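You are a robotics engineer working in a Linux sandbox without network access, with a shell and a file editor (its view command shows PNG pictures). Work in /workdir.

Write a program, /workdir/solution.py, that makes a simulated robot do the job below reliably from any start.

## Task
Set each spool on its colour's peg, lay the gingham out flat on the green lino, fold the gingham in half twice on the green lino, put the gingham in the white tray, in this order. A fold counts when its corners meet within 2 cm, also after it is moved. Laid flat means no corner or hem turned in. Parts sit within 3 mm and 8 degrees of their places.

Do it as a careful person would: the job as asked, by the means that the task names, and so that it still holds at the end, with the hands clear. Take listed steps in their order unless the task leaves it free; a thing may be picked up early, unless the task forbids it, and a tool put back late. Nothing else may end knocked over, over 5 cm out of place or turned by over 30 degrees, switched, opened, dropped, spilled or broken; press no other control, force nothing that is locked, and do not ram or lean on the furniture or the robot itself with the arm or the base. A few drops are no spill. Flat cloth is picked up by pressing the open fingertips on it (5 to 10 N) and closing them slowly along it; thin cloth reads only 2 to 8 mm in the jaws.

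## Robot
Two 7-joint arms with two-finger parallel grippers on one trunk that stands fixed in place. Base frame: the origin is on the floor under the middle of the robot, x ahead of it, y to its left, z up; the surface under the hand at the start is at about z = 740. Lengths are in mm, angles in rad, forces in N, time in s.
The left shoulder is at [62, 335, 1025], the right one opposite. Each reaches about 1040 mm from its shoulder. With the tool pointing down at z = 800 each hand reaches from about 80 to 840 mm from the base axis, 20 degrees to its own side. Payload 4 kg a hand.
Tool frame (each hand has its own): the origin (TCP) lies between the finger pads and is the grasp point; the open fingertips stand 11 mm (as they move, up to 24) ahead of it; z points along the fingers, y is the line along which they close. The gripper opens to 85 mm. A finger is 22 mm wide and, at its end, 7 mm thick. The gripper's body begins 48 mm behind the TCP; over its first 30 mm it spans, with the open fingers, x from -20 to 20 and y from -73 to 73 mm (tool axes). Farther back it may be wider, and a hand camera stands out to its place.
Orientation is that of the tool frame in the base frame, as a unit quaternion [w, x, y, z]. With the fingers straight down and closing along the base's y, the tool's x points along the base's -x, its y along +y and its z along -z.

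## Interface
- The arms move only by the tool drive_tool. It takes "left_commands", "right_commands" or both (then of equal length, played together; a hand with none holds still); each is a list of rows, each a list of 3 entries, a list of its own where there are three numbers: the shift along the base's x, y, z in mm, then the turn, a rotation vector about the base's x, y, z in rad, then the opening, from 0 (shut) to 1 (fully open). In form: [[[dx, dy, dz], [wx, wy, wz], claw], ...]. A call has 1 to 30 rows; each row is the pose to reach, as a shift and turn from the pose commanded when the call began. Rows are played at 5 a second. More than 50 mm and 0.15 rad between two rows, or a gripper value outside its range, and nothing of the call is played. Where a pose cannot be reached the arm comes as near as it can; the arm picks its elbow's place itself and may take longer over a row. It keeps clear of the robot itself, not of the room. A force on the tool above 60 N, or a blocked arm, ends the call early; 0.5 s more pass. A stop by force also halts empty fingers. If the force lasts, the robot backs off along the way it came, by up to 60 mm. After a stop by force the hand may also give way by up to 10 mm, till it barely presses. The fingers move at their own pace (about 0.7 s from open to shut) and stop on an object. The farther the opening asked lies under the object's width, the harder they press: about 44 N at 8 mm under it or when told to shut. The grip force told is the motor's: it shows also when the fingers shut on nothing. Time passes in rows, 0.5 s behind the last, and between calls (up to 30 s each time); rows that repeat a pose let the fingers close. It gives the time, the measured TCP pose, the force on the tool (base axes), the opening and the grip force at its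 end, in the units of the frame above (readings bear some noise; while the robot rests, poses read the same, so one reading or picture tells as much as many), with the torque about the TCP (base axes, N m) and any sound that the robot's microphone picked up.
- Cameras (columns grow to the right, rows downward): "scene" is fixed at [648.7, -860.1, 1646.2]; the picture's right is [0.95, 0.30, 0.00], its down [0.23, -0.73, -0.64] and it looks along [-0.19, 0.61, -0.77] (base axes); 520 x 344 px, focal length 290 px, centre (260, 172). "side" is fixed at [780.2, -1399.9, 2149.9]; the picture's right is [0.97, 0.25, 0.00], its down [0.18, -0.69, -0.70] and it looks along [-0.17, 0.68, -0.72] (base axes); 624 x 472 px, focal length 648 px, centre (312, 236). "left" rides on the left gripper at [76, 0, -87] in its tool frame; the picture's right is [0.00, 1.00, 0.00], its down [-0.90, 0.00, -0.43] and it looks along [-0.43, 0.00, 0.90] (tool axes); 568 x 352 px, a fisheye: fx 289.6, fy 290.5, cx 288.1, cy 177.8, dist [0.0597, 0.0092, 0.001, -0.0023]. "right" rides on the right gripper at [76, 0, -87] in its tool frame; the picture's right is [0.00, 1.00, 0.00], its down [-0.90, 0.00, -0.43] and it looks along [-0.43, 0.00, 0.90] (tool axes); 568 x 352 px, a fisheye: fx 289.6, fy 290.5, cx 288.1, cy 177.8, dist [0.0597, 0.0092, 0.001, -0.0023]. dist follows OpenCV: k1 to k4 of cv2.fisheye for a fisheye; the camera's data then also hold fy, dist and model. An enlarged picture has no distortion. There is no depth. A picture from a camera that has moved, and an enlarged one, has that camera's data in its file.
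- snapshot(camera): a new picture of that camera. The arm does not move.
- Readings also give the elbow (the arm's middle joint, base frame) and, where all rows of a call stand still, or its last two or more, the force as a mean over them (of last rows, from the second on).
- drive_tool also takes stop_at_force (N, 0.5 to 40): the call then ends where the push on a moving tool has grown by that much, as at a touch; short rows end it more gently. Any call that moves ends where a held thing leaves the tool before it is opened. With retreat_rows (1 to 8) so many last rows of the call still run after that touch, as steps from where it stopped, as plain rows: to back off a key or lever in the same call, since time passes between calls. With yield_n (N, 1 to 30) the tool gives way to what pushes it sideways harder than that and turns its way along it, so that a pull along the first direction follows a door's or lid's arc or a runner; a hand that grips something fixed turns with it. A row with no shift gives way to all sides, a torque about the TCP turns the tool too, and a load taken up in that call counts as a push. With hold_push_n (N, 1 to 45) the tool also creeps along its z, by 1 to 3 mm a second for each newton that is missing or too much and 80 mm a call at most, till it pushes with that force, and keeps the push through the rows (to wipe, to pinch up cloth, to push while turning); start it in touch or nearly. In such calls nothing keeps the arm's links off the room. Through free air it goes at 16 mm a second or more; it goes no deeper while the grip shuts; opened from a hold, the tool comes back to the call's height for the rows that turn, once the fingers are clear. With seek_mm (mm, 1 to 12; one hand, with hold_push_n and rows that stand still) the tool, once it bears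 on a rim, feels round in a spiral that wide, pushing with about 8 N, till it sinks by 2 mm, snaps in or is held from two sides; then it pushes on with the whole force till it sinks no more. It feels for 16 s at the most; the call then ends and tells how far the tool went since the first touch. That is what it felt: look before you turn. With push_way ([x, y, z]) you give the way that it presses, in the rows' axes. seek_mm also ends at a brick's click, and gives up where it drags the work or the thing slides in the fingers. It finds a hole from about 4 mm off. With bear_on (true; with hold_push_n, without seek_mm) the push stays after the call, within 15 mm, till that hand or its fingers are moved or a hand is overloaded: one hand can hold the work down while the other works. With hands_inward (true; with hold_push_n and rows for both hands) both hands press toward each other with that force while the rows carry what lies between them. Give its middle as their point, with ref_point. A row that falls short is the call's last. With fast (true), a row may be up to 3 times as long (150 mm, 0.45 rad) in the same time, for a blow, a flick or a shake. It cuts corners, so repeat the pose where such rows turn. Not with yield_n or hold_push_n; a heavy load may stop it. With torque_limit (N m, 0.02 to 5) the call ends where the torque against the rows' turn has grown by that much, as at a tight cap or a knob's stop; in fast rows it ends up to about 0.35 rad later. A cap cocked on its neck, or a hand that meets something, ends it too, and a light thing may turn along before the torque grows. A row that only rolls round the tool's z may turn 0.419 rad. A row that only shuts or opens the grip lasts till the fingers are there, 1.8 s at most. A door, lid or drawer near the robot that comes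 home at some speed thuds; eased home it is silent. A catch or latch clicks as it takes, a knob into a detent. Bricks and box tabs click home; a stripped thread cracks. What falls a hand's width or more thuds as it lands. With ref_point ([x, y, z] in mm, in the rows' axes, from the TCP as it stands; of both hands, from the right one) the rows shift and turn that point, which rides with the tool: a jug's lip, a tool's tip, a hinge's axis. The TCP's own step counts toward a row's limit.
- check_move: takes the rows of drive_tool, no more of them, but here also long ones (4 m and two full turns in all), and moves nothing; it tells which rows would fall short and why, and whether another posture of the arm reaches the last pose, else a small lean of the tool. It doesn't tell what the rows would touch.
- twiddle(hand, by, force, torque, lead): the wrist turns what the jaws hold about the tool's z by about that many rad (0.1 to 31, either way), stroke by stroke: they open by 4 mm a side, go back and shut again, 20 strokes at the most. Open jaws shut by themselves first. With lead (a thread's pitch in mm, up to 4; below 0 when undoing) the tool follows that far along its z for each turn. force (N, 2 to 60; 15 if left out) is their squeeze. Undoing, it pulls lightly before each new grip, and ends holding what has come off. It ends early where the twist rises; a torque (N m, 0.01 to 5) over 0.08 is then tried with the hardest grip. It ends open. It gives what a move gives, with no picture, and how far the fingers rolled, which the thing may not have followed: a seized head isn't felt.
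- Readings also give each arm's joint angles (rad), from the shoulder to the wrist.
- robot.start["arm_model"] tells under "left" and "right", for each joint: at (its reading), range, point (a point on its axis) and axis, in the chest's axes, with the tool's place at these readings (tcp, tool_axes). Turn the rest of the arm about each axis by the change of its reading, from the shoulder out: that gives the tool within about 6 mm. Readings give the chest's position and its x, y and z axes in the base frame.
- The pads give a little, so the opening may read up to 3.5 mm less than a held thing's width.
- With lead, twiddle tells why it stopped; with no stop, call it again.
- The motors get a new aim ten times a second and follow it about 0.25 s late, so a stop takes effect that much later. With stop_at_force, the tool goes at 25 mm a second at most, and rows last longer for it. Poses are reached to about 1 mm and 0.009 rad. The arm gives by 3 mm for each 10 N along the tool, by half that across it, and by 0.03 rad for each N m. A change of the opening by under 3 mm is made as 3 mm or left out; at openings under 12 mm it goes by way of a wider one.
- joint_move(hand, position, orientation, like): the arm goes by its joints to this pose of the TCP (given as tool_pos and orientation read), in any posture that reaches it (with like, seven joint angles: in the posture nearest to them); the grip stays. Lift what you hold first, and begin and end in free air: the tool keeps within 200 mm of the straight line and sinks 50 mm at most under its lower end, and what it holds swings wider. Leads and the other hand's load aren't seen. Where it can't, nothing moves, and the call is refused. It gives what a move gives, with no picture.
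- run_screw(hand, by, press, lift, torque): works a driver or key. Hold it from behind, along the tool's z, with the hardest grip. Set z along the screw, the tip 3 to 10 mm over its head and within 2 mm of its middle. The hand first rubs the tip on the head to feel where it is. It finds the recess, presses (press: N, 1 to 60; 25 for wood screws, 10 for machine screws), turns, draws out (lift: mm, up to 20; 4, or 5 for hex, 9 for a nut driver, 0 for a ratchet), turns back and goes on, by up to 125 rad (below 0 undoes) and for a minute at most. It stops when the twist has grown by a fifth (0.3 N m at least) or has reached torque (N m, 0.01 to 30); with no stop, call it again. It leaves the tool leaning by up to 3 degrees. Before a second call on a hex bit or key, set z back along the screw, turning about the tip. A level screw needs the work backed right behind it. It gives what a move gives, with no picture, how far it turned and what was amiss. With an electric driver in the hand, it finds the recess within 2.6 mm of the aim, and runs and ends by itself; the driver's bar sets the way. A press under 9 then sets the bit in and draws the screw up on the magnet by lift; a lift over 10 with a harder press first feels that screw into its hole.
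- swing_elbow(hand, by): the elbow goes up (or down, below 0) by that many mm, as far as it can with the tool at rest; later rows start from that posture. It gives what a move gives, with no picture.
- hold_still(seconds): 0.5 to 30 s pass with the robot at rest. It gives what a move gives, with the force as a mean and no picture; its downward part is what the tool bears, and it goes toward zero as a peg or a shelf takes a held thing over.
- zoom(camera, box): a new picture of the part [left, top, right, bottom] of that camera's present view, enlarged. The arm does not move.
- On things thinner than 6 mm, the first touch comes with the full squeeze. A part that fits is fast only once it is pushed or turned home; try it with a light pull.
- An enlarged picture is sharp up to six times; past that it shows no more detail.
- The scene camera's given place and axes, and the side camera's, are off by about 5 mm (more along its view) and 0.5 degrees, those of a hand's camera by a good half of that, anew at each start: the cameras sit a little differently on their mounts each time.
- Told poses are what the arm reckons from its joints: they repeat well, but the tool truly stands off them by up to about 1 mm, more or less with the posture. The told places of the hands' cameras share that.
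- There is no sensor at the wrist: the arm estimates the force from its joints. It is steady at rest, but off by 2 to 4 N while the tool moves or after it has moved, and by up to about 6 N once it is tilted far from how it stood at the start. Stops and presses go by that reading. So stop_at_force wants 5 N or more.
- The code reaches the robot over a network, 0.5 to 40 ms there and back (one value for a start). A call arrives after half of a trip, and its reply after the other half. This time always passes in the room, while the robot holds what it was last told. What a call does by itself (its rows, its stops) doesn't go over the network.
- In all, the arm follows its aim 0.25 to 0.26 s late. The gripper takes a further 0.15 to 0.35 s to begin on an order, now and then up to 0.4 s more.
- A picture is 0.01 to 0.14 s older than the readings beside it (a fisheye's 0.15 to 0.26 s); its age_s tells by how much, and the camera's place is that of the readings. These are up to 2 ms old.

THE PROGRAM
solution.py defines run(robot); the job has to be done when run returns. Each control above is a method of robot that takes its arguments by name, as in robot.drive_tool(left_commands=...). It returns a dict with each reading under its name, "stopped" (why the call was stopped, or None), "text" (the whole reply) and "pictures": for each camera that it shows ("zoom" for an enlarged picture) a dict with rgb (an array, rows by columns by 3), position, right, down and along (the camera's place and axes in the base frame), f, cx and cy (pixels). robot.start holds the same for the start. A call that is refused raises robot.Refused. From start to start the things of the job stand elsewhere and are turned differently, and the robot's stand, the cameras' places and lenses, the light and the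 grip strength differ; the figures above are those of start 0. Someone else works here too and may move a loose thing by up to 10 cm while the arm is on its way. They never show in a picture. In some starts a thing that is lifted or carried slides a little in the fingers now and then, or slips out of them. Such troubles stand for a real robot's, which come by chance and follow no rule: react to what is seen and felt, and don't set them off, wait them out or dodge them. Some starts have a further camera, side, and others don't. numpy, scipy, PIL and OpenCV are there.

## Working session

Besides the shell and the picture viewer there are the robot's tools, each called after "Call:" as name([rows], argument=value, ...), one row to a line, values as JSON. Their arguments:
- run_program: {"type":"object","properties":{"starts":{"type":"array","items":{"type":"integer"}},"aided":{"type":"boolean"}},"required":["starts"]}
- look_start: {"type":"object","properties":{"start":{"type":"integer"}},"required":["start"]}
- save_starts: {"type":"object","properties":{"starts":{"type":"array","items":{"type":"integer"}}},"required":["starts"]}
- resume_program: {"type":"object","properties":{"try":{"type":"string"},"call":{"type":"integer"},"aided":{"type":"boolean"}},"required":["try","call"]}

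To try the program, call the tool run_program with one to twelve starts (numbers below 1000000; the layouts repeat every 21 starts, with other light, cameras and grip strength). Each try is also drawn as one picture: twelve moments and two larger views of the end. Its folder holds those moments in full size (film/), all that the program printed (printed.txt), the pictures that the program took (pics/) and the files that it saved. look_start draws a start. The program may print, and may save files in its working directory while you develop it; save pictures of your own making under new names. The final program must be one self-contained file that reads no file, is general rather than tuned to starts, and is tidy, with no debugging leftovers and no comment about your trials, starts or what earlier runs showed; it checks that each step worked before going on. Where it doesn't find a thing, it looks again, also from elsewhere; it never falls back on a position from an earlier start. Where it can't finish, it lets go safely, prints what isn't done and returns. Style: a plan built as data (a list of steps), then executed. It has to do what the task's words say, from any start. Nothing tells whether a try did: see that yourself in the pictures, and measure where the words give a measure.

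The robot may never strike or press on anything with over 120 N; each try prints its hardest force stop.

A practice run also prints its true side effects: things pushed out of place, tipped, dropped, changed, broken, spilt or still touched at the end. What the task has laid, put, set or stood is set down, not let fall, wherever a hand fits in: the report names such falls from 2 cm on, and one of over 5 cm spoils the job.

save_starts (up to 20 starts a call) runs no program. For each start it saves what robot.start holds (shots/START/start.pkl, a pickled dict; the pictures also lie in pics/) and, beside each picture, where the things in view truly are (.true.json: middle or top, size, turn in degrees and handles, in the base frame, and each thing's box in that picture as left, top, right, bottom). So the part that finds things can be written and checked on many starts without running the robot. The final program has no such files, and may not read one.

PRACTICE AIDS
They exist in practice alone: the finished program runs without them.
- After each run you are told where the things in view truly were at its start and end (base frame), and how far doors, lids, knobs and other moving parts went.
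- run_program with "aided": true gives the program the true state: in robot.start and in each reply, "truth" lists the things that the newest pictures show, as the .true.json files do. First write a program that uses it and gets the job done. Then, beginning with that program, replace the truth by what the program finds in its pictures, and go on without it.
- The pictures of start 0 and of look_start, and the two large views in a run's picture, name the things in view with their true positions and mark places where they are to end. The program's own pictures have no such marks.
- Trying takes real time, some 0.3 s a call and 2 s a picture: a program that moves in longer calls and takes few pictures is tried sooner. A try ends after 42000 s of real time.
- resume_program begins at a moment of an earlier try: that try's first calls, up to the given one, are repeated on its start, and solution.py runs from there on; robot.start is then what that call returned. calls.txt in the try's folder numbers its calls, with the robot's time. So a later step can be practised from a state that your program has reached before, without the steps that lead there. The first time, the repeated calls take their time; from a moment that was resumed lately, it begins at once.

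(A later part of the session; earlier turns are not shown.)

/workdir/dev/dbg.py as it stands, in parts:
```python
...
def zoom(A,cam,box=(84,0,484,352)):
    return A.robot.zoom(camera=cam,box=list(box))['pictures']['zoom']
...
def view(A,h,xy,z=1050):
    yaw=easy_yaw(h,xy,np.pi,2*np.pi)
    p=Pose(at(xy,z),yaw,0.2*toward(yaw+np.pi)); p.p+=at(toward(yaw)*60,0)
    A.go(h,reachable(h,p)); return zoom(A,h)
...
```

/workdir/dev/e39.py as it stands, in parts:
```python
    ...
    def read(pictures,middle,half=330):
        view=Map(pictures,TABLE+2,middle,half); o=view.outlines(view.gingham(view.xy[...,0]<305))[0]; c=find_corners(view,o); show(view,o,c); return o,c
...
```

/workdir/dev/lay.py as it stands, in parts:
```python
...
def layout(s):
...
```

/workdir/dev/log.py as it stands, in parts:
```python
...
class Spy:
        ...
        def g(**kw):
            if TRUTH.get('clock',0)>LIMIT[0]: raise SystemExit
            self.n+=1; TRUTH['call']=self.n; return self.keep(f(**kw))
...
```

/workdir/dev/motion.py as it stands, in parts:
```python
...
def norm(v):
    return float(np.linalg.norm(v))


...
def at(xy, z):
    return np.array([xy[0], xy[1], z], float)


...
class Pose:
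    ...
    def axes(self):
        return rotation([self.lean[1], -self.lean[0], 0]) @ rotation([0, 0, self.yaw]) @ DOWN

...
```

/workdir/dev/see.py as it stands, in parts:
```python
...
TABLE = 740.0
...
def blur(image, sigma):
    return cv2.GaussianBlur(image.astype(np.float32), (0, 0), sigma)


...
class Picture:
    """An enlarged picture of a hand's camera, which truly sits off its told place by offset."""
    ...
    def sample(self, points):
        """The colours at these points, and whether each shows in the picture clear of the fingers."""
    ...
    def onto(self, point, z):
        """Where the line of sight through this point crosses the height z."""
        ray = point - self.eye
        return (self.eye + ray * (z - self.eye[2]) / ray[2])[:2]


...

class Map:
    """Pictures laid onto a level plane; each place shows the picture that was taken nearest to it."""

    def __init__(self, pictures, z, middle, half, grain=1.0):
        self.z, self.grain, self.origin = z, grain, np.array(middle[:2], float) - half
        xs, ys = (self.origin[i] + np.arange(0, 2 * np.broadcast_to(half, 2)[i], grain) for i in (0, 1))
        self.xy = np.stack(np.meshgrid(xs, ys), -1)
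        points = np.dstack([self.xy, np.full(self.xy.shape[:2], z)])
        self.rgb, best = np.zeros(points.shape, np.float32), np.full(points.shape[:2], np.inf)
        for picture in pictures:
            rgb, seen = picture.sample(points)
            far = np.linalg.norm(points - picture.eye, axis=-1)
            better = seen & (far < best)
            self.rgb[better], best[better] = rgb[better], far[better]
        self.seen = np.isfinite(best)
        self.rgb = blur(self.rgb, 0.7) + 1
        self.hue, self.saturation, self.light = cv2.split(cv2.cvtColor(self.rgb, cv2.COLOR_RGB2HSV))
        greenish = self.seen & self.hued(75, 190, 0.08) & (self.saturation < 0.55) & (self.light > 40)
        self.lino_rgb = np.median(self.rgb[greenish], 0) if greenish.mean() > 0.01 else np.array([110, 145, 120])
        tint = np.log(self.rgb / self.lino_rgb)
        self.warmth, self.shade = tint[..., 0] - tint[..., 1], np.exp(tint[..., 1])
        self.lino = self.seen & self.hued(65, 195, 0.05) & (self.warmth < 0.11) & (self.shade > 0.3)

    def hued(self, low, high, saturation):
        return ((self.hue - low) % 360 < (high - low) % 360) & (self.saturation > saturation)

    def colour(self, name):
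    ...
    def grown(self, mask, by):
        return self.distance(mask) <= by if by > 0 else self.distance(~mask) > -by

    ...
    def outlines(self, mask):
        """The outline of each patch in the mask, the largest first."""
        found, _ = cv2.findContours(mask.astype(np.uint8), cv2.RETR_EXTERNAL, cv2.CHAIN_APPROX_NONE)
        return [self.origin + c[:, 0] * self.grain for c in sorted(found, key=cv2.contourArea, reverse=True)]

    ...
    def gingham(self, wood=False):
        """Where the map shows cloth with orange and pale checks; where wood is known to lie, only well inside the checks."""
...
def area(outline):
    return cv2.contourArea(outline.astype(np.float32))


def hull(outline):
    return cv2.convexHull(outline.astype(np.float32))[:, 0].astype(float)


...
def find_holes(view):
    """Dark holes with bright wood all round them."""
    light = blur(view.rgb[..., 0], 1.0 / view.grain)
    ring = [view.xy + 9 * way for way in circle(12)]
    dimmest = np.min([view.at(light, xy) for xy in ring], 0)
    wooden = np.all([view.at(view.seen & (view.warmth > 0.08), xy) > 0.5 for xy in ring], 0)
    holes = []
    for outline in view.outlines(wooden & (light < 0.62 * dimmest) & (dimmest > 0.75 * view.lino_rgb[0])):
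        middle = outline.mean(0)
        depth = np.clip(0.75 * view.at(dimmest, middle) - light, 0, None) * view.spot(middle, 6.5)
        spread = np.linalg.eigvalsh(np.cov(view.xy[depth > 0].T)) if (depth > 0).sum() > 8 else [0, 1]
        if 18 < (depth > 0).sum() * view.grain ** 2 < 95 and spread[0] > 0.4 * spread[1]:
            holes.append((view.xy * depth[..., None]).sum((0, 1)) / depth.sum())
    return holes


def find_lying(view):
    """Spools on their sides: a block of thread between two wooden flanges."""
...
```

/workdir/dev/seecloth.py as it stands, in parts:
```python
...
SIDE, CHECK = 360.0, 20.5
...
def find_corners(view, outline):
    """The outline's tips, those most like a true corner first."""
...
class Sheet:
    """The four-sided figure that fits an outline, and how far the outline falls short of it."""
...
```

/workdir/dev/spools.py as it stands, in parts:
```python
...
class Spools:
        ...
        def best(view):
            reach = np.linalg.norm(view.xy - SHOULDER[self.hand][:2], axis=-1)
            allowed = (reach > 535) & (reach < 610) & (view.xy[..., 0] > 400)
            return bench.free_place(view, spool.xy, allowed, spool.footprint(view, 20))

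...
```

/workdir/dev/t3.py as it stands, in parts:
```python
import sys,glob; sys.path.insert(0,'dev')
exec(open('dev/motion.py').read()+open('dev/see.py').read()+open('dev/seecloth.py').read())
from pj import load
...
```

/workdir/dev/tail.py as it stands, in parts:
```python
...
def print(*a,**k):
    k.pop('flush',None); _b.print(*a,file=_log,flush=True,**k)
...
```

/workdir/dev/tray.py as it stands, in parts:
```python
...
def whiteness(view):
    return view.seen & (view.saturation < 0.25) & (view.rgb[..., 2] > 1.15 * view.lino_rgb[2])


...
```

View /workdir/view/m.png

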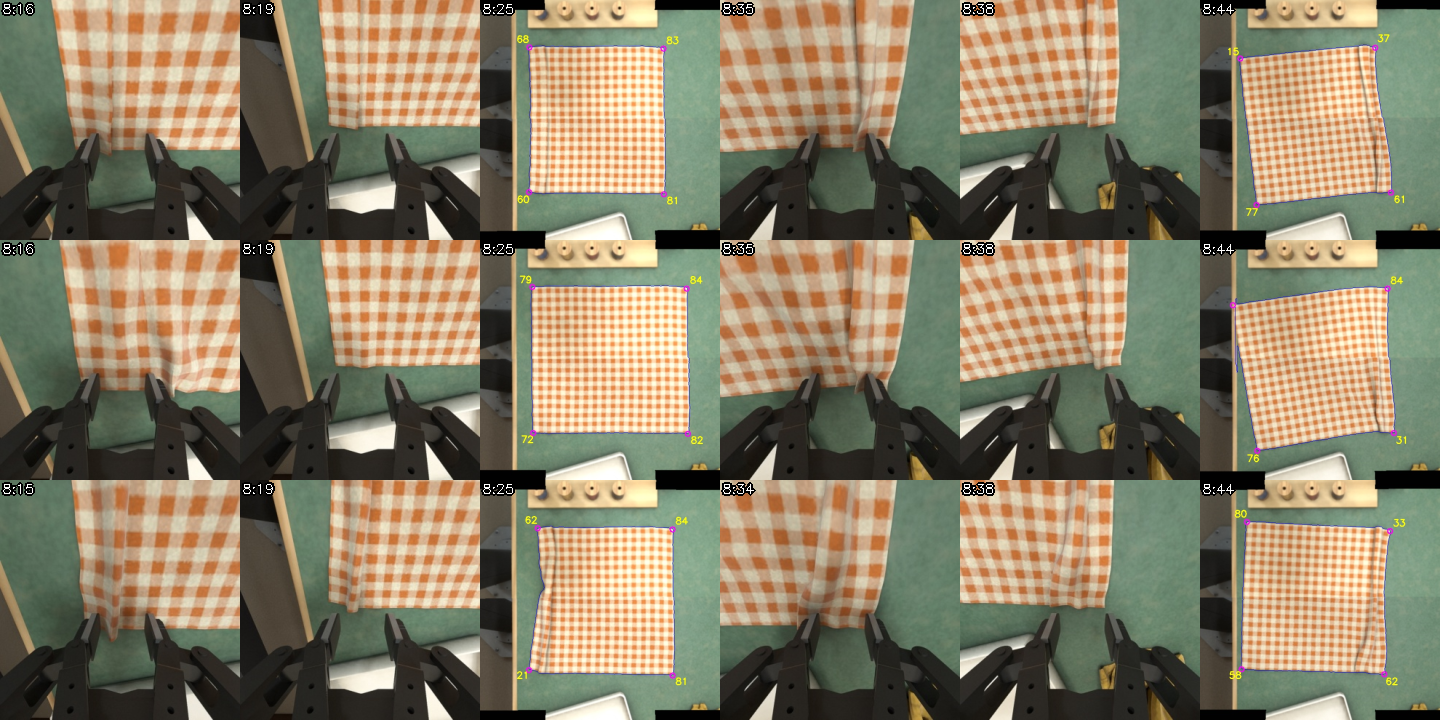

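```bash
cd /workdir; ls runs/080_start111/pics | tail -6; f=$(ls runs/080_start111/pics/*zoom*.json | tail -1); cat $f; echo; cat dev/base.py | head -30; cat dev/t4.py; ls runs/080_start111/*.jpg | xargs -n1 basename | tr '\n' ' '
```

```text
551_zoom.json
551_zoom.png
553_zoom.json
553_zoom.png
557_zoom.json
557_zoom.png
{"position": [326.3, 88.3, 980.1], "right": [-0.0109, -0.9999, 0.0015], "down": [-0.9793, 0.011, 0.2019], "along": [-0.2019, 0.0007, -0.9794], "f": 582.7, "cx": 284.0, "cy": 427.1, "age_s": 0.205}
import numpy as np, cv2, pickle, time
from scipy.spatial.transform import Rotation as Rot

def qrot(q):
    return Rot.from_quat([q[1], q[2], q[3], q[0]]).as_matrix()
def rotq(R):
    x, y, z, w = Rot.from_matrix(R).as_quat(); return [w, x, y, z]
def rv(v): return Rot.from_rotvec(v).as_matrix()
DOWN = np.diag([-1.0, 1.0, -1.0])
def tool(yaw=0.0, pitch=0.0):
    return rv([0, 0, np.radians(yaw)]) @ rv([0, np.radians(pitch), 0]) @ DOWN

class Bot:
    def __init__(s, robot):
        s.r = robot; s.last = robot.start; s.n = 0
        s.grip = {h: 0.0 if robot.start[h+'_finger_force']>5 else min(1.0, robot.start[h + '_gripper_width'] / 85) for h in ('left', 'right')}
        s.cmd = {}
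        for h in ('left', 'right'): s.sync(h)
    def pos(s, h): return np.array(s.last[h + '_tool_pos'], float)
    def rot(s, h): return qrot(s.last[h + '_orientation'])
    def sync(s, h): s.cmd[h] = (s.pos(h), s.rot(h))
    def go(s, goals, step=45.0, turn=0.14, rows=1, hold=0, **kw):
        """goals: hand -> (pos, rot, grip)"""
        G = {}
        n = rows
        for h, (p, R, g) in goals.items():
            p0, R0 = s.cmd[h]
            p = p0 if p is None else np.array(p, float); R = R0 if R is None else R
            g = s.grip[h] if g is None else g
            w = Rot.from_matrix(R @ R0.T).as_rotvec()
import sys,json,glob,cv2,numpy as np
sys.path.insert(0,'/workdir/dev'); import lay
src=''.join(open(f'/workdir/dev/{n}.py').read() for n in 'motion see seecloth bench spools tray cloth fold'.split()); exec(src)
def load(f):
    d=json.load(open(f[:-3]+'json')); d['rgb']=cv2.imread(f)[:,:,::-1]; return Picture(d)
for r in sorted(glob.glob('/workdir/runs/018_start*')+glob.glob('/workdir/runs/019_start*')):
    P=[load(f) for f in sorted(glob.glob(r+'/pics/*zoom.png'))[:4]]; s=int(r.split('start')[-1]); L,tr,a,*_=lay.layout(s)
    t=Map(P,TABLE,(540,-85),np.array([400,640]),2.0); lino=t.filled(hull(t.outlines(t.grown(t.grown(t.lino,-8),8))[0]))
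    d=t.distance(~whiteness(t))*lino; b=t.xy[np.unravel_index(d.argmax(),d.shape)]
    f=fit_tray(Map(P,TRAY_RIM,b,290),b); print(s,d.max().round(),b-tr,f and ((f[0]-tr).round(1),round(np.degrees(heading(f[1])+np.pi/2-a),1)))
class C: pass
for s in range(21):
    L,tr,a,rim,edge,c=lay.layout(s); T=C(); T.way=toward(a-np.pi/2); n=min(445-(edge-rim),42)*(edge-rim<430); T.middle=tr+n*T.way
    K=C(); K.strip=(rim-n,edge); K.near_end=L[0]-290; K.far_end=min(L[0]+245,780); K.bench=K.arms=None
    F=Folder(K,T); e,w=F.second_lane(); p=tow_path(e,heading(w),T.middle,88); xs=np.array([q[0] for q in p])
    last=max(i for i in range(1,len(p)) if abs(p[i][1]-p[i-1][1])>0.02)
    print(s,e.round(),w.round(),len(p),'mis',round(np.degrees(wrap(p[-1][1]-heading(T.way)))),'centre',(p[-1][0]-88*toward(p[-1][1])-T.middle).round(),'straight',round(p[last][2]),'x-L',(xs[:,0].min()-L[0]).round(),(xs[:,0].max()-L[0]).round())
c186.jpg c202.jpg c217.jpg c249.jpg c266.jpg c284.jpg c297.jpg c315.jpg c328.jpg c343.jpg c358.jpg c373.jpg c415.jpg c433.jpg c448.jpg c465.jpg c467.jpg c488.jpg c501.jpg v164.jpg v174.jpg v183.jpg v199.jpg v214.jpg v231.jpg v246.jpg v263.jpg v280.jpg v294.jpg v311.jpg v325.jpg v340.jpg v355.jpg v370.jpg v384.jpg v397.jpg v412.jpg v430.jpg v445.jpg v462.jpg v484.jpg v497.jpg 
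```

```bash
cd /workdir; cat > dev/h.py <<'E'
import sys,json,glob,cv2,os,re,numpy as np
src=''.join(open(f'/workdir/dev/{n}.py').read() for n in 'motion see seecloth bench spools tray cloth fold'.split()); exec(src)
np.set_printoptions(precision=2,suppress=True,linewidth=170)
def load(f):
    d=json.load(open(f[:-3]+'json')); d['rgb']=cv2.imread(f)[:,:,::-1]; return Picture(d)
def zooms(run): return {int(os.path.basename(f)[:-9]):f for f in glob.glob(f'/workdir/runs/{run}/pics/*zoom.png')}
def aim(p): return p.onto(p.eye+100*(p.axes[2]+p.axes[1]*(284-p.centre[1])/p.f),TABLE)
def maps(run,kind='v'):
    Z=zooms(run)
    for f in sorted(glob.glob(f'/workdir/runs/{run}/{kind}[0-9]*.jpg')):
        n=int(os.path.basename(f)[1:-4]); size=cv2.imread(f).shape[0]
        if n not in Z or size>700: continue
        P=[load(Z[k]) for k in ((n-2,n) if size==660 else (n,)) if k in Z]
        yield n,P,np.mean([aim(p) for p in P],0),size/2
def grid(T,cols,out='/workdir/view/m.png'):
    T=T+[T[0]*0]*(-len(T)%cols); cv2.imwrite(out,np.vstack([np.hstack(T[i:i+cols]) for i in range(0,len(T),cols)]))
def pic(view,size,tag='',outlines=()):
    im=np.ascontiguousarray(view.rgb[:,:,::-1].clip(0,255).astype(np.uint8))
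    for o in outlines: cv2.polylines(im,[np.round((o-view.origin)/view.grain).astype(np.int32)],True,(255,0,0),2)
    return cv2.putText(cv2.resize(im[::-1],(size,size),interpolation=cv2.INTER_AREA),tag,(2,14),0,0.5,(0,0,255),2)
E
cat > dev/t5.py <<'E'
exec(open('/workdir/dev/h.py').read())
T=[]
for s in range(100,112):
    M=list(maps(f'080_start{s}'))
    if not M: continue
    n,P,m,h=M[-2]; v=Map(P,TABLE+2,m,h); g=v.gingham(); o=v.outlines(g)[:1]
    T.append(pic(v,300,f'{s}:{n}',o))
    for p in P:
        w=Map([p],TABLE+2,m,h); k=w.grown(g,-6)&w.seen; pale=k&(w.saturation<np.percentile(w.saturation[k],15)) if k.any() else w.seen
        print(s,n,'lino',w.lino_rgb.round(),'pale',np.median(w.rgb[pale],0).round(),'warmth',np.percentile(w.warmth[pale],[5,50]),'shade',np.percentile(w.shade[pale],[5,50]),'lino w',np.percentile(w.warmth[w.grown(w.lino,-8)],[1,99]),'sh',np.percentile(w.shade[w.grown(w.lino,-8)],[1,99]))
grid(T,6)
E
python3 dev/t5.py
```

```text
100 391 lino [116. 145. 124.] pale [254. 243. 216.] warmth [0.23 0.26] shade [1.51 1.68] lino w [-0.04  0.06] sh [0.78 1.11]
103 160 lino [ 86. 111.  88.] pale [91. 88. 64.] warmth [-0.1   0.34] shade [0.31 0.79] lino w [-0.33  0.09] sh [0.54 1.2 ]
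104 455 lino [160. 187. 155.] pale [255. 255. 254.] warmth [0.15 0.15] shade [1.37 1.37] lino w [-0.04  0.06] sh [0.91 1.1 ]
105 348 lino [134. 164. 140.] pale [256. 256. 241.] warmth [0.2 0.2] shade [1.53 1.56] lino w [-0.04  0.06] sh [0.79 1.12]
105 348 lino [156. 181. 148.] pale [256. 256. 250.] warmth [0.15 0.15] shade [1.41 1.41] lino w [-0.05  0.06] sh [0.82 1.1 ]
106 425 lino [115. 143. 119.] pale [255. 242. 210.] warmth [0.23 0.27] shade [1.59 1.69] lino w [-0.04  0.07] sh [0.75 1.11]
107 374 lino [129. 147. 119.] pale [254. 242. 218.] warmth [0.15 0.17] shade [1.62 1.65] lino w [-0.04  0.06] sh [0.81 1.1 ]
108 389 lino [114. 138. 109.] pale [237. 227. 188.] warmth [0.2  0.24] shade [1.48 1.64] lino w [-0.05  0.07] sh [0.82 1.19]Traceback (most recent call last):
  File "/workdir/dev/t5.py", line 6, in <module>
    n,P,m,h=M[-2]; v=Map(P,TABLE+2,m,h); g=v.gingham(); o=v.outlines(g)[:1]
            ~^^^^
IndexError: list index out of range
```

View /workdir/view/m.png

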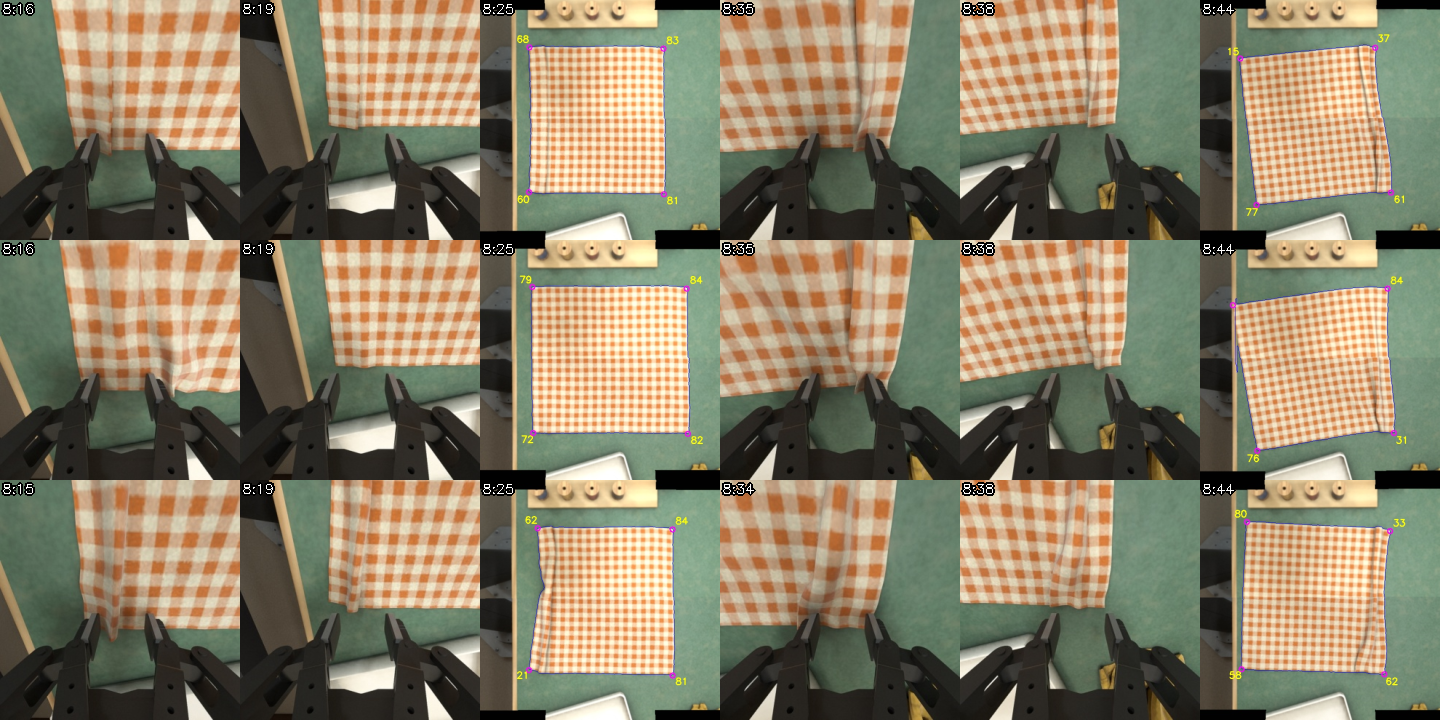

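```bash
cd /workdir; python3 - <<'E'
s=open('dev/see.py').read()
a=s.index("        self.rgb, best = np.zeros(points.shape"); b=s.index("    def hued(self")
s=s[:a]+'''        self.rgb, best = np.zeros(points.shape, np.float32), np.full(points.shape[:2], np.inf)
        ground = np.ones_like(self.rgb)
        for picture in pictures:
            rgb, seen = picture.sample(points)
            far = np.linalg.norm(points - picture.eye, axis=-1)
            better = seen & (far < best)
            self.rgb[better], best[better], ground[better] = rgb[better], far[better], lino_colour(rgb[seen], picture)
        self.seen = np.isfinite(best)
        self.rgb = blur(self.rgb, 0.7) + 1
        self.hue, self.saturation, self.light = cv2.split(cv2.cvtColor(self.rgb, cv2.COLOR_RGB2HSV))
        self.ground = blur(ground, 0.7) + 1
        tint = np.log(self.rgb / self.ground)
        self.shade = np.exp(tint[..., 1])
        glare = (self.rgb[..., 0] > 248) | ((self.rgb[..., 0] > 215) & (self.shade > 1.26))
        self.warmth = np.maximum(tint[..., 0] - tint[..., 1], np.where(glare, 0.2, -np.inf)).astype(np.float32)
        self.lino = self.seen & self.hued(65, 195, 0.05) & (self.warmth < 0.11) & (self.shade > 0.3)

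'''+s[b:]
s=s.replace('''class Map:
''','''def lino_colour(colours, picture):
    """The lino's colour in this picture, from the given part of it if that shows enough lino."""
    for rgb in (colours[::7], picture.rgb[::5, ::5].reshape(-1, 3)):
        if len(rgb):
            hue, saturation, light = cv2.cvtColor(rgb[None], cv2.COLOR_RGB2HSV)[0].T
            greenish = (75 < hue) & (hue < 190) & (0.08 < saturation) & (saturation < 0.45) & (light > 40)
            if greenish.mean() > 0.03:
                return np.median(rgb[greenish], 0)
    return np.array([110.0, 145.0, 120.0])


class Map:
''')
s=s.replace("0.75 * view.lino_rgb[0])","0.75 * view.ground[..., 0])")
open('dev/see.py','w').write(s)
s=open('dev/tray.py').read().replace("view.lino_rgb[2]","view.ground[..., 2]"); open('dev/tray.py','w').write(s)
E
grep -n lino_rgb dev/{see,seecloth,bench,spools,tray,cloth,fold}.py
cat > dev/t5.py <<'E'
exec(open('/workdir/dev/h.py').read())
T=[]
for s,kind,pick in [(100,'v',-2),(104,'v',-2),(105,'v',-2),(105,'v',-5),(106,'v',-2),(107,'v',-2),(107,'v',-5),(111,'v',-2),(111,'v',-7),(111,'v',-10),(108,'v',-1),(110,'v',-1),(111,'c',-1),(111,'c',-3),(107,'c',-1),(107,'c',-3),(105,'c',-1),(104,'c',-1)]:
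    M=list(maps(f'080_start{s}',kind))
    n,P,m,h=M[pick]; v=Map(P,TABLE+2,m,h); g=v.gingham(); o=v.outlines(g)[:1]
    T.append(pic(v,240,f'{s}:{n}',o))
    if o: S=Sheet(o[0]); print(s,n,round(S.flaw,1),round(S.area/SIDE**2,3),[round(float(c.quality),2) for c in find_corners(v,o[0])[:4]])
grid(T,6)
E
python3 dev/t5.py
```

```text
100 391 56.0 0.233 [0.41, 0.06, 0.03, 0.02]
104 455 18.5 0.103 [0.73, 0.05, 0.02, 0.0]
105 348 11.7 0.945 [0.83, 0.25, 0.14, 0.08]Traceback (most recent call last):
  File "/workdir/dev/t5.py", line 5, in <module>
    n,P,m,h=M[pick]; v=Map(P,TABLE+2,m,h); g=v.gingham(); o=v.outlines(g)[:1]
            ~^^^^^^
IndexError: list index out of range
```

```bash
cd /workdir; ls runs/080_start111/pics/*zoom.png | xargs -n1 basename | cut -c1-3 | tr '\n' ' '; echo; grep -n zoom runs/080_start111/calls.txt | tail -5 | cut -c1-120; tail -2 runs/080_start111/calls.txt | cut -c1-100
```

```text
008 010 014 016 021 026 032 035 039 046 050 058 062 070 073 082 085 093 096 104 108 111 118 122 130 133 136 140 143 156 163 166 174 178 180 183 185 190 193 195 199 201 204 206 217 220 235 238 252 255 268 270 287 290 306 309 322 324 328 339 342 355 357 362 372 376 388 392 404 407 420 423 433 435 439 446 448 464 467 483 486 499 502 515 517 520 522 537 539 544 551 553 557 
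484:484 965.7 s zoom
488:488 973.6 s zoom
495:495 985.5 s zoom
497:497 986.6 s zoom
501:501 996.1 s zoom
503 997.8 s drive_tool
504 1002.3 s joint_move
```

```bash
cd /workdir; python3 - <<'E'
s=open('dev/h.py').read()
a=s.index("def zooms"); b=s.index("def aim")
s=s[:a]+'''def zooms(run):
    C=[int(l.split()[0]) for l in open(f'/workdir/runs/{run}/calls.txt') if l.rstrip().endswith('zoom')]
    F=sorted(glob.glob(f'/workdir/runs/{run}/pics/*zoom.png'),key=lambda f:int(os.path.basename(f)[:-9]))
    return dict(zip(C[-len(F):],F))
'''+s[b:]
open('dev/h.py','w').write(s)
E
python3 dev/t5.py
```

```text
100 518 16.9 1.044 [0.83, 0.74, 0.21, 0.06]
104 491 70.6 0.333 [0.77, 0.01, 0.01, 0.01]
105 481 11.3 0.167 [0.07, 0.02, 0.01, 0.01]
105 437 124.0 0.348 [0.5, 0.08, 0.04, 0.01]
106 512 33.0 0.52 [0.31, 0.1, 0.05, 0.01]
107 484 55.6 0.256 [0.8, 0.02, 0.01, 0.01]
107 441 43.2 0.347 [0.01, 0.01, 0.01, 0.0]
111 484 6.7 1.015 [0.78, 0.76, 0.75, 0.47]
111 397 54.9 0.507 [0.82, 0.36, 0.04, 0.0]
111 355 14.0 0.328 [0.79, 0.1, 0.01, 0.0]
108 498 7.5 1.005 [0.82, 0.79, 0.67, 0.63]
110 494 37.0 0.887 [0.81, 0.79, 0.77, 0.02]
111 501 3.5 0.121 [0.82, 0.12, 0.11, 0.0]
111 467 4.7 0.123 [0.32, 0.12, 0.11, 0.0]
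107 503 9.4 0.118 [0.4, 0.07, 0.02, 0.0]
107 444 13.8 0.114 [0.01, 0.0, 0.0, 0.0]
105 500 18.8 0.118 [0.24, 0.04, 0.01, 0.0]
104 494 13.7 0.108 [0.73, 0.1, 0.0, 0.0]
```

View /workdir/view/m.png

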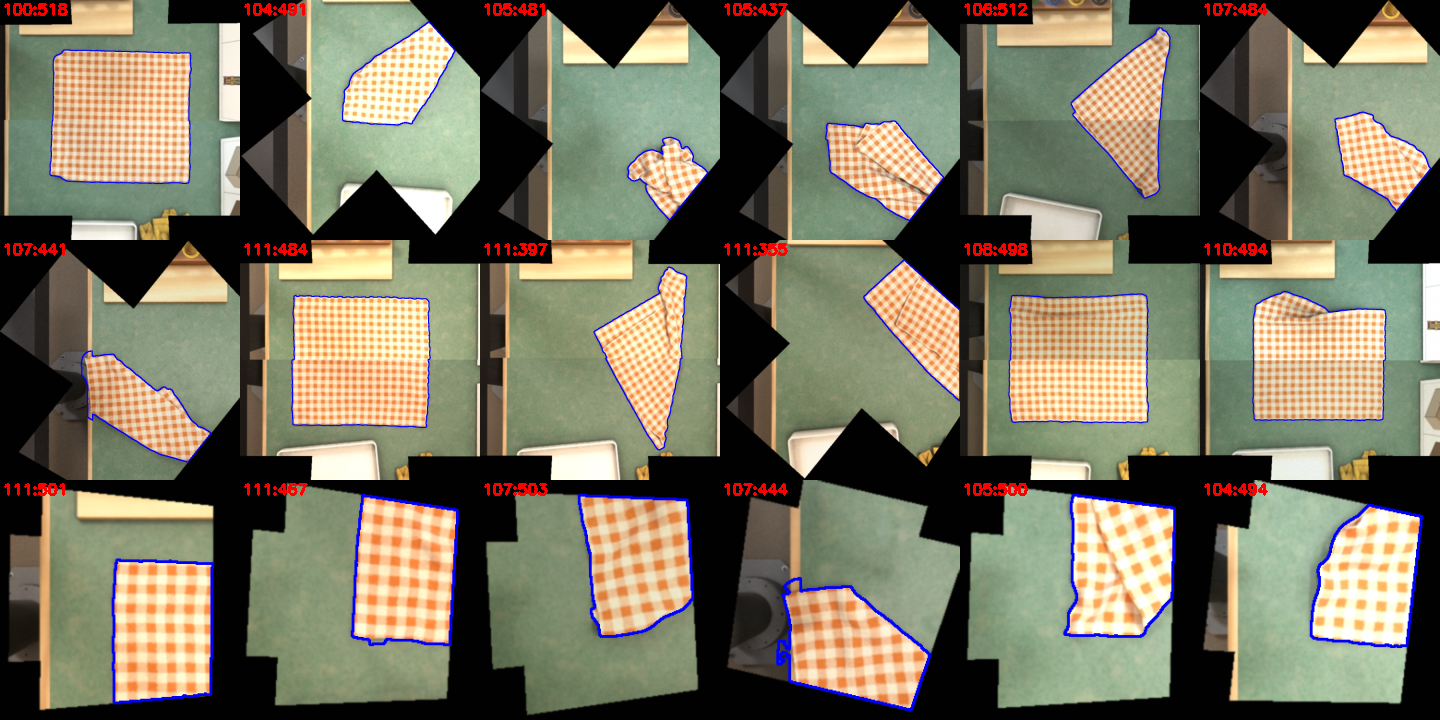

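```bash
cd /workdir; for s in 100 101 102 103 104 105 106 107 108 109 110 111; do grep -B1 "NOT OK" runs/080_start$s/log.txt | grep -v '^--' | sed -e 's/array(//g; s/np.float64//g; s/[()]//g; s/\. / /g; s/  */ /g' | cut -c1-330 | sed "s/^/$s /" ; done | head -50
```

```text
100 [30 t62] spool [302.4 277.7] None yello T0 z769.0 err[-1.6 -0.3] peg yaw 1.57 lean 0.25 w 44 room 25.4
100 [42 t84] NOT OK {'left': [453., 346., 831.], 3.15, [-0.2, -0 ], [455., 346., 802.], 3.15, [0.272, 0.744, 0.476, 1.763, -0.34, 0.984, 0.351]} stopped in row 3 left hand: it sank and bears again, or is held from two sides; the commanded pose is now the measured one ['the left tool went since the first touch: [0.8, 0.8, -29.9]', 's
100 [101 t166] spool [508 38.6] 57 blue T90 z754.0 err[-1 0.6] stand yaw 0.99 lean 0.52 w 42 room 146.0
100 [110 t190] NOT OK {'left': [464., 68., 907.], 2.56, [ 0.2, -0.1], [477., 60., 814.], 2.56, [-0.271, 1.932, -1.501, 2.532, -0.22, -1.77, 1.751]} None ['left hand out of reach, approached as far as the arm can: row 1 row 1: joint 4 at its end 1 is at the shoulder; short by 24.0 mm and 0.0 rad']
100 spools: a pose is out of reach; looking again
100 [111 t191] NOT OK {'left': [ 477., 60., 1025.], 2.56, [ 0.9, -0.6], [479., 59., 824.], 2.56, [-0.258, 1.862, -1.497, 2.532, -0.267, -1.761, 1.688]} None ['left hand out of reach, approached as far as the arm can: row 1 row 1: joint 4 at its end 1 is at the shoulder; short by 32.0 mm and 0.0 rad']
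100 [125 t217] spool [298.6 190 ] 84 black T90 z754.0 err[ 0.6 -0 ] stand yaw 1.47 lean 0.52 w 42 room 29.7
100 [134 t239] NOT OK {'left': [396., -15., 907.], 2.33, [ 0.2, -0.2], [406., -26., 815.], 2.33, [-0.047, 1.916, -1.496, 2.531, 2.911, 1.761, -1.398]} None ['left hand out of reach, approached as far as the arm can: row 1 row 1: joint 4 at its end 1 is at the shoulder; short by 24.0 mm and 0.0 rad']
100 spools: a pose is out of reach; looking again
100 [135 t240] NOT OK {'left': [ 406., -26., 1022.], 2.33, [ 0.7, -0.8], [407., -27., 825.], 2.33, [-0.038, 1.847, -1.501, 2.531, 2.852, 1.751, -1.459]} None ['left hand out of reach, approached as far as the arm can: row 1 row 1: joint 4 at its end 1 is at the shoulder; short by 31.0 mm and 0.0 rad']
100  next [571.1 -54 ] 0.59 272
100 [281 t467] NOT OK {'right': [566., 12., 877.], 2.41, [ 0.2, -0.2], [550., 5., 897.], 2.56, [0.866, 0.761, 0.302, 1.262, 0.005, 1.073, -1.236]} None ['right hand out of reach, approached as far as the arm can: row 12 row 12: the arm would meet the other arm; short by 5.0 mm and 0.035 rad']
101 [148 t231] spool [527.4 -51.4] 51 black T90 z754.0 err[-1.6 0.6] stand yaw 0.89 lean 0.52 w 42 room 64.5
101 [149 t234] NOT OK {'left': [509., -74., 805.], 0.89, [0.3, 0.4], [501., -49., 884.], 1.61, [0.316, 1.349, -1.681, 1.328, -1.501, -1.894, 3.061]} None ['left hand out of reach, approached as far as the arm can: row 10 row 10: joint 7 at its end 1 is at the shoulder; short by 7.0 mm and 0.157 rad']
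101 spools: a pose is out of reach; looking again
101 [150 t235] NOT OK {'left': [501., -49., 954.], 1.61, [0.3, 0.1], [502., -48., 890.], 1.62, [0.318, 1.342, -1.689, 1.321, -1.504, -1.906, 3.061]} None ['left hand out of reach, approached as far as the arm can: row 1 row 1: joint 7 at its end 1 is at the shoulder; short by 29.0 mm and 0.0 rad']
101 [193 t306] spool [527.5 -56 ] None black T180 z761.0 err[-0.5 0 ] peg yaw 2.36 lean 0.25 w 44 room 104.4
101 [205 t328] NOT OK {'left': [614., 193., 830.], 3.14, [-0.2, 0 ], [610., 194., 800.], 3.14, [0.12, 1.04, -0.225, 1.012, 0.138, 1.342, -0.307]} stopped in row 3 left hand: it sank and bears again, or is held from two sides; the commanded pose is now the measured one ['the left tool went since the first touch: [-4.5, 1.3, -29.8]', 
101 [251 t416] close [[418, -111], 0.07, 59] 
101 [255 t422] NOT OK {'right': [452., -76., 792.], 2.72, [0., 0.], [451., -76., 789.], 2.72, [0.517, 0.707, -0.075, 1.77, 0.068, 0.667, -1.051]} stopped in row 1 right hand: the held thing left the tool; the commanded pose is now the measured one ['stopped in row 1 right hand: the held thing left the tool; the commanded pose is now
104 [55 t94] spool [406 136.3] 84 red l T90 z754.0 err[ 2 -0.7] stand yaw 1.47 lean 0.52 w 42 room 31.2
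104 [64 t119] NOT OK {'left': [446., 43., 907.], 2.49, [ 0.2, -0.1], [458., 33., 815.], 2.49, [-0.202, 1.916, -1.492, 2.531, -0.227, -1.766, 1.737]} None ['left hand out of reach, approached as far as the arm can: row 1 row 1: joint 4 at its end 1 is at the shoulder; short by 24.0 mm and 0.0 rad']
104 spools: a pose is out of reach; looking again
104 [65 t120] NOT OK {'left': [ 458., 33., 1023.], 2.49, [ 0.8, -0.6], [460., 32., 825.], 2.49, [-0.195, 1.859, -1.496, 2.532, -0.272, -1.756, 1.689]} None ['left hand out of reach, approached as far as the arm can: row 1 row 1: joint 4 at its end 1 is at the shoulder; short by 32.0 mm and 0.0 rad']
104 [204 t327] spool [515.2 60 ] 54 red l T90 z754.0 err[ 2.2 -1 ] stand yaw 0.94 lean 0.52 w 42 room 64.8
104 [213 t354] NOT OK {'left': [472., 73., 907.], 2.57, [ 0.2, -0.1], [485., 65., 838.], 2.57, [-0.269, 1.77, -1.499, 2.531, -0.339, -1.733, 1.614]} None ['left hand out of reach, approached as far as the arm can: row 2 row 2: joint 4 at its end 1 is at the shoulder; short by 27.0 mm and 0.0 rad']
105  next [457.1 19.5] 0.58 271
105 [230 t399] NOT OK {'right': [452., 90., 877.], 2.33, [ 0.2, -0.2], [449., 71., 898.], 2.51, [0.984, 0.714, 0.122, 1.332, 0.152, 1.101, -1.593]} None ['right hand out of reach, approached as far as the arm can: row 16 row 16: the arm would meet the other arm; short by 11.0 mm and 0.07 rad']
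105  next [399 -10.4] 0.86 350
105 [271 t494] NOT OK {'left': [390., -79., 877.], 3.88, [0.2, 0.2], [399., -66., 915.], 3.58, [0.916, 0.606, -0.106, 1.478, 0.305, 1.066, -1.592]} None ['left hand out of reach, approached as far as the arm can: row 11 row 11: the arm would meet the other arm; short by 7.0 mm and 0.052 rad']
105 gingham: a pose is out of reach; looking again
105 [274 t496] NOT OK {'left': [399., -66., 965.], 3.58, [0.2, 0.1], [399., -66., 919.], 3.58, [0.915, 0.6, -0.108, 1.475, 0.304, 1.073, -1.588]} None ['left hand out of reach, approached as far as the arm can: row 1 row 1: the arm would meet the other arm; short by 22.0 mm and 0.0 rad']
106 [112 t158] spool [501.7 258.2] None black T0 z769.0 err[-1.3 1.2] peg yaw 2.62 lean 0.25 w 44 room 28.4
106 [124 t179] NOT OK {'left': [564., 346., 826.], 3.15, [-0.2, -0 ], [559., 347., 797.], 3.15, [-0.028, 0.885, 0.005, 1.349, 0.005, 1.148, 0.021]} stopped in row 3 left hand: it sank and bears again, or is held from two sides; the commanded pose is now the measured one ['the left tool went since the first touch: [-5.1, 0.7, -29.1]'
107  next [425.4 56.6] 0.21 314
107 [458 t897] NOT OK {'right': [408., 127., 877.], 2.48, [ 0.2, -0.1], [415., 86., 922.], 2.84, [1.023, 0.628, 0.091, 1.403, 0.159, 1.066, -1.325]} None ['right hand out of reach, approached as far as the arm can: row 14 row 14: the arm would meet the other arm; short by 12.0 mm and 0.07 rad']
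108 [115 t170] spool [508.2 128 ] None black T0 z769.0 err[-0.8 0 ] peg yaw 2.62 lean 0.25 w 44 room 57.7
108 [127 t189] NOT OK {'left': [564., 244., 831.], 3.14, [-0.2, 0 ], [561., 244., 801.], 3.14, [0.012, 0.923, -0.258, 1.292, 0.168, 1.199, -0.278]} stopped in row 3 left hand: it sank and bears again, or is held from two sides; the commanded pose is now the measured one ['the left tool went since the first touch: [-3.2, -0.1, -30.0]
108 [236 t420] close [] 
108 [241 t437] NOT OK {'left': [357., -25., 793.], 3.98, [ 0., -0.], [357., -24., 791.], 3.98, [0.738, 0.707, -0.202, 1.785, 0.218, 0.668, -1.906]} stopped in row 1 left hand: the held thing left the tool; the commanded pose is now the measured one ['stopped in row 1 left hand: the held thing left the tool; the commanded pose is now
108  next [485 -91.8] 0.75 271
108 [421 t850] NOT OK {'left': [ 473., -160., 877.], 3.83, [0.2, 0.1], [ 457., -127., 947.], 3.3, [0.848, 0.735, -0.192, 1.129, 0.325, 1.234, -1.248]} None ['left hand out of reach, approached as far as the arm can: row 9 row 9: the arm would meet the other arm; short by 8.0 mm and 0.052 rad']
109 [134 t207] spool [464 138.4] 102 green T90 z754.0 err[-1 0.4] stand yaw 1.78 lean 0.52 w 42 room 30.2
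109 [143 t230] NOT OK {'left': [468., 74., 907.], 2.57, [ 0.2, -0.1], [481., 65., 819.], 2.57, [-0.279, 1.888, -1.494, 2.531, 2.894, 1.761, -1.431]} None ['left hand out of reach, approached as far as the arm can: row 1 row 1: joint 4 at its end 1 is at the shoulder; short by 19.0 mm and 0.0 rad']
109 spools: a pose is out of reach; looking again
109 [144 t231] NOT OK {'left': [ 481., 65., 1023.], 2.57, [ 0.9, -0.6], [483., 64., 829.], 2.57, [-0.269, 1.826, -1.496, 2.532, 2.847, 1.752, -1.484]} None ['left hand out of reach, approached as far as the arm can: row 1 row 1: joint 4 at its end 1 is at the shoulder; short by 31.0 mm and 0.0 rad']
109  sheet [347.3 358.2 314.3 350.7] 38.2 0.886
109 [363 t625] NOT OK {'left': [319., 38., 877.], 3.17, [0.2, 0 ], [342., 54., 905.], 2.97, [3.06, -0.791, 1.641, 2.084, 1.103, 1.211, -1.744], 'right': [ 322., -165., 877.], 3.2, [0.2, 0 ], [ 334., -164., 892.], 3.3, [0.911, 0.148, 0.291, 2.337, 0.154, 0.464, -0.604]} None ['left hand out of reach, approached as far as the arm can:
110 [33 t64] spool [333.7 106.1] None yello T0 z769.0 err[ 0.7 -0.9] peg yaw 2.62 lean 0.25 w 44 room 28.2
110 [45 t86] NOT OK {'left': [455., 195., 831.], 3.14, [-0.2, -0 ], [450., 195., 801.], 3.14, [0.066, 0.763, -0.339, 1.691, 0.185, 0.962, -0.463]} stopped in row 3 left hand: it sank and bears again, or is held from two sides; the commanded pose is now the measured one ['the left tool went since the first touch: [-5.3, 0.4, -30.0]',
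```

```bash
cd /workdir; cut -c1-150 runs/080_start102/log.txt | sed -n 1,22p; cat > dev/t6.py <<'E'
exec(open('/workdir/dev/h.py').read())
Z=zooms('080_start102'); T=[]
for n in sorted(Z)[-40:]:
    p=load(Z[n]); m=np.array([303,182.])
    if norm(aim(p)-m)>170: continue
    v=Map([p],TABLE+48,m,100); H=find_holes(v); print(n,aim(p).round(),[h.round() for h in H],v.ground[100,100])
    if len(T)<4: T.append(pic(v,300,str(n)))
grid(T,4)
E
python3 dev/t6.py
```

```text
[0 t0] == look the table over
[21 t50] == set each spool on its peg
[30 t62] spool [244.6 149.7] None blue  T0 z769.0 err[-0.4 -0.3] peg yaw 2.36 lean 0.25 w 44 room 36.0
spools: the fingers missed the spool; looking again
[43 t82] spool [332.7 157.1] None yello T0 z769.0 err[-0.3  0.1] peg yaw 2.62 lean 0.25 w 44 room 20.4
[54 t98] seated yellow [ 0.3  0.5 -0.5]
[62 t106] spool [396.8 169.3] None red l T0 z769.0 err[-0.2  0.3] peg yaw 1.57 lean 0.25 w 44 room 32.6
[73 t124] seated red [ 0.2 -0.3  0.4]
[84 t136] spool [501.8 175.5] None black T0 z769.0 err[-0.2  0.5] peg yaw 2.09 lean 0.25 w 44 room 15.9
[95 t154] seated black [ 0.1  0.1 -0.1]
[106 t166] spool [566.  160.8] None green T0 z761.0 err[-0.  -0.2] move yaw 3.14 lean 0.25 w 48 room 25.3
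[112 t173] spool [566.3 160.4] None green T0 z761.0 err[ 0.3 -0.6] move yaw 3.14 lean 0.25 w 48 room 25.8
[122 t191] spool [571.4  -3.7] None green T0 z761.0 err[-0.6  0.3] peg yaw 2.62 lean 0.25 w 44 room 97.5
[133 t208] seated green [-0.1 -0.5  0.1]
spools: no loose spool is in sight; looking again
spools: no loose spool is in sight; looking again
spools: no loose spool is in sight; looking again
spools: no loose spool is in sight; looking again
spools: no loose spool is in sight; looking again
spools: no loose spool is in sight; looking again
spools: no loose spool is in sight; looking again
could not set each spool on its peg: not on their pegs: blue
606 [295. 149.] [array([335., 249.]), array([303., 181.]), array([273., 249.])] [105.87 131.16 109.05]
612 [306. 143.] [array([335., 249.]), array([303., 181.]), array([273., 249.])] [ 99.44 123.78 102.71]
639 [296. 147.] [array([335., 249.]), array([303., 181.]), array([273., 249.])] [103.43 127.87 105.97]
645 [306. 145.] [array([335., 250.]), array([303., 181.]), array([272., 249.])] [105.27 131.28 109.15]
672 [296. 149.] [array([303., 181.]), array([335., 249.]), array([273., 249.])] [107.36 132.88 110.53]
678 [305. 141.] [array([335., 249.]), array([273., 249.]), array([303., 181.])] [102.39 127.67 106.21]
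705 [294. 148.] [array([335., 249.]), array([303., 181.]), array([273., 249.])] [104.   128.92 107.06]
711 [304. 144.] [array([335., 250.]), array([303., 181.]), array([272., 249.])] [ 97.34 121.55 100.87]
```

```bash
cd /workdir; cat > dev/t6.py <<'E'
exec(open('/workdir/dev/h.py').read())
Z=zooms('080_start102'); T=[]
for n in (606,612,639):
    p=load(Z[n]); m=aim(p); s=Map([p],TABLE+19,m,220); g=s.gingham()
    print([(l.xy.round(),l.axis) for l in find_lying(s)],g.sum(),s.at(s.grown(g,-18),[303,181]))
    T.append(pic(s,440,str(n),s.outlines(g)))
grid(T,3)
E
python3 dev/t6.py
```

```text
[] 0 0.0
[] 0 0.0
[] 0 0.0
```

View /workdir/view/m.png

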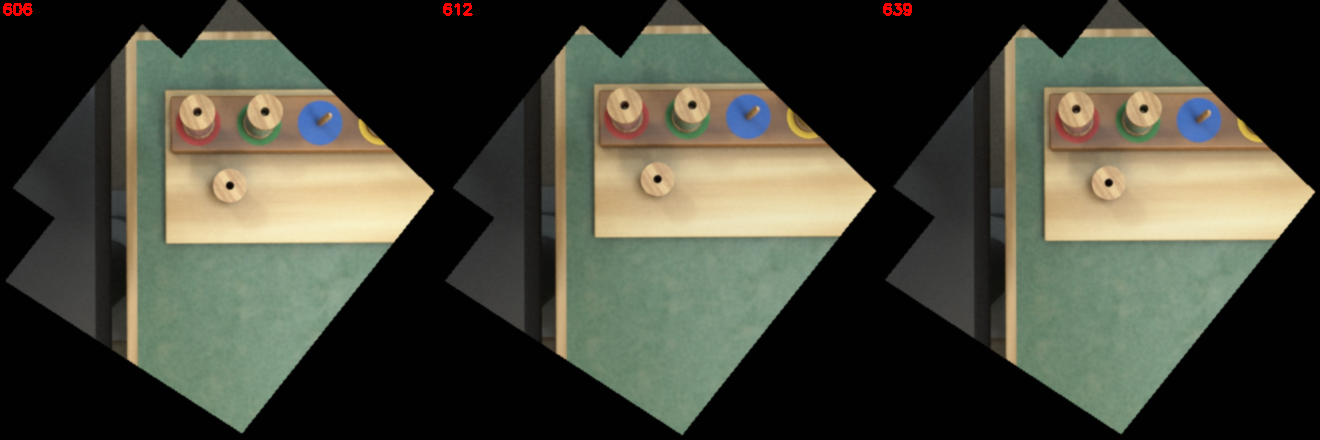

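```bash
cd /workdir; cat dev/lay.py; cat > dev/t7.py <<'E'
exec(open('/workdir/dev/h.py').read()); sys.path.insert(0,'/workdir/dev'); import lay
T=[]
for s in range(100,112):
    Z=zooms(f'080_start{s}'); P=[load(Z[n]) for n in sorted(Z)[:4]]
    v=Map(P,TABLE,(540,-85),np.array([400,640]),2.0); pt=v.outlines(v.grown(v.grown(v.lino,-8),8)); h=hull(pt[0]); L=lay.layout(s%21)[0]
    box=cv2.boxPoints(cv2.minAreaRect(pt[0].astype(np.float32)))
    print(s,L,box.min(0)-L+[290,475],box.max(0)-L-[290,475],round(area(h)/area(box),2),[round(area(o)**.5) for o in pt[1:4]])
    im=np.ascontiguousarray(v.rgb[:,:,::-1].clip(0,255).astype(np.uint8)); cv2.polylines(im,[np.round((h-v.origin)/2).astype(np.int32)],True,(255,0,0),2); T.append(cv2.resize(im[::-1],(200,320),interpolation=cv2.INTER_AREA))
grid(T,6)
E
python3 dev/t7.py
```

```text
import json,glob,numpy as np
def layout(s):
    T={}
    for f in glob.glob(f'/workdir/shots/{s}/pics/*.true.json'):
        for t in json.load(open(f))['things']: T[t['name']]=t
    p=lambda n:np.array((T[n].get('centre') or T[n].get('top'))[:2])
    L,tr,b=p('green lino'),p('fabric tray'),p('thread board'); a=np.radians((T['fabric tray']['yaw']+45)%90-45)
    R=np.array([[np.cos(a),-np.sin(a)],[np.sin(a),np.cos(a)]]); c=tr+np.array([[130,130],[-130,130]])@R.T
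    e=np.linspace(c[0],c[1],100); rim=e[(e[:,0]>320)&(e[:,0]<700),1].max()
    return L,tr,a,rim,b[1]-80,c
if __name__=='__main__':
  for s in range(21):
    L,tr,a,rim,edge,c=layout(s)
    print(s,'L',L,'tray',tr,round(np.degrees(a)),'rim',round(rim),'edge',edge,'gap',round(edge-rim),'corners',c.round().astype(int).tolist())
100 [490. -35.] [4. 5.] [110.  -1.] 0.87 [137]
101 [ 590. -185.] [10.  3.] [16.  1.] 0.96 [79, 31]
102 [ 490. -135.] [ 6. -1.] [ 102. -177.] 0.91 [164, 97, 64]
103 [490.  15.] [3.86 2.02] [134.1    2.75] 0.91 [35]
104 [540. -85.] [ 2.48 -3.47] [62.12 -0.57] 0.93 [89]
105 [540. -85.] [ 4.02 -1.3 ] [82.03  1.75] 0.96 [83, 36]
106 [540. -35.] [6. 3.] [84.  1.] 0.99 [36]
107 [590. -35.] [ -7.11 -11.72] [24.35  7.39] 0.88 [80, 57, 38]
108 [ 540. -135.] [ 6. -3.] [56.  1.] 0.89 [89]
109 [490. -85.] [2.23 2.45] [136.1    4.82] 0.93 [35]
110 [ 490. -185.] [3.29 4.59] [121.3   -2.07] 0.8 [130, 97, 27]
111 [540. -85.] [-3.66 -3.39] [78.17  7.72] 0.86 [143, 33]
```

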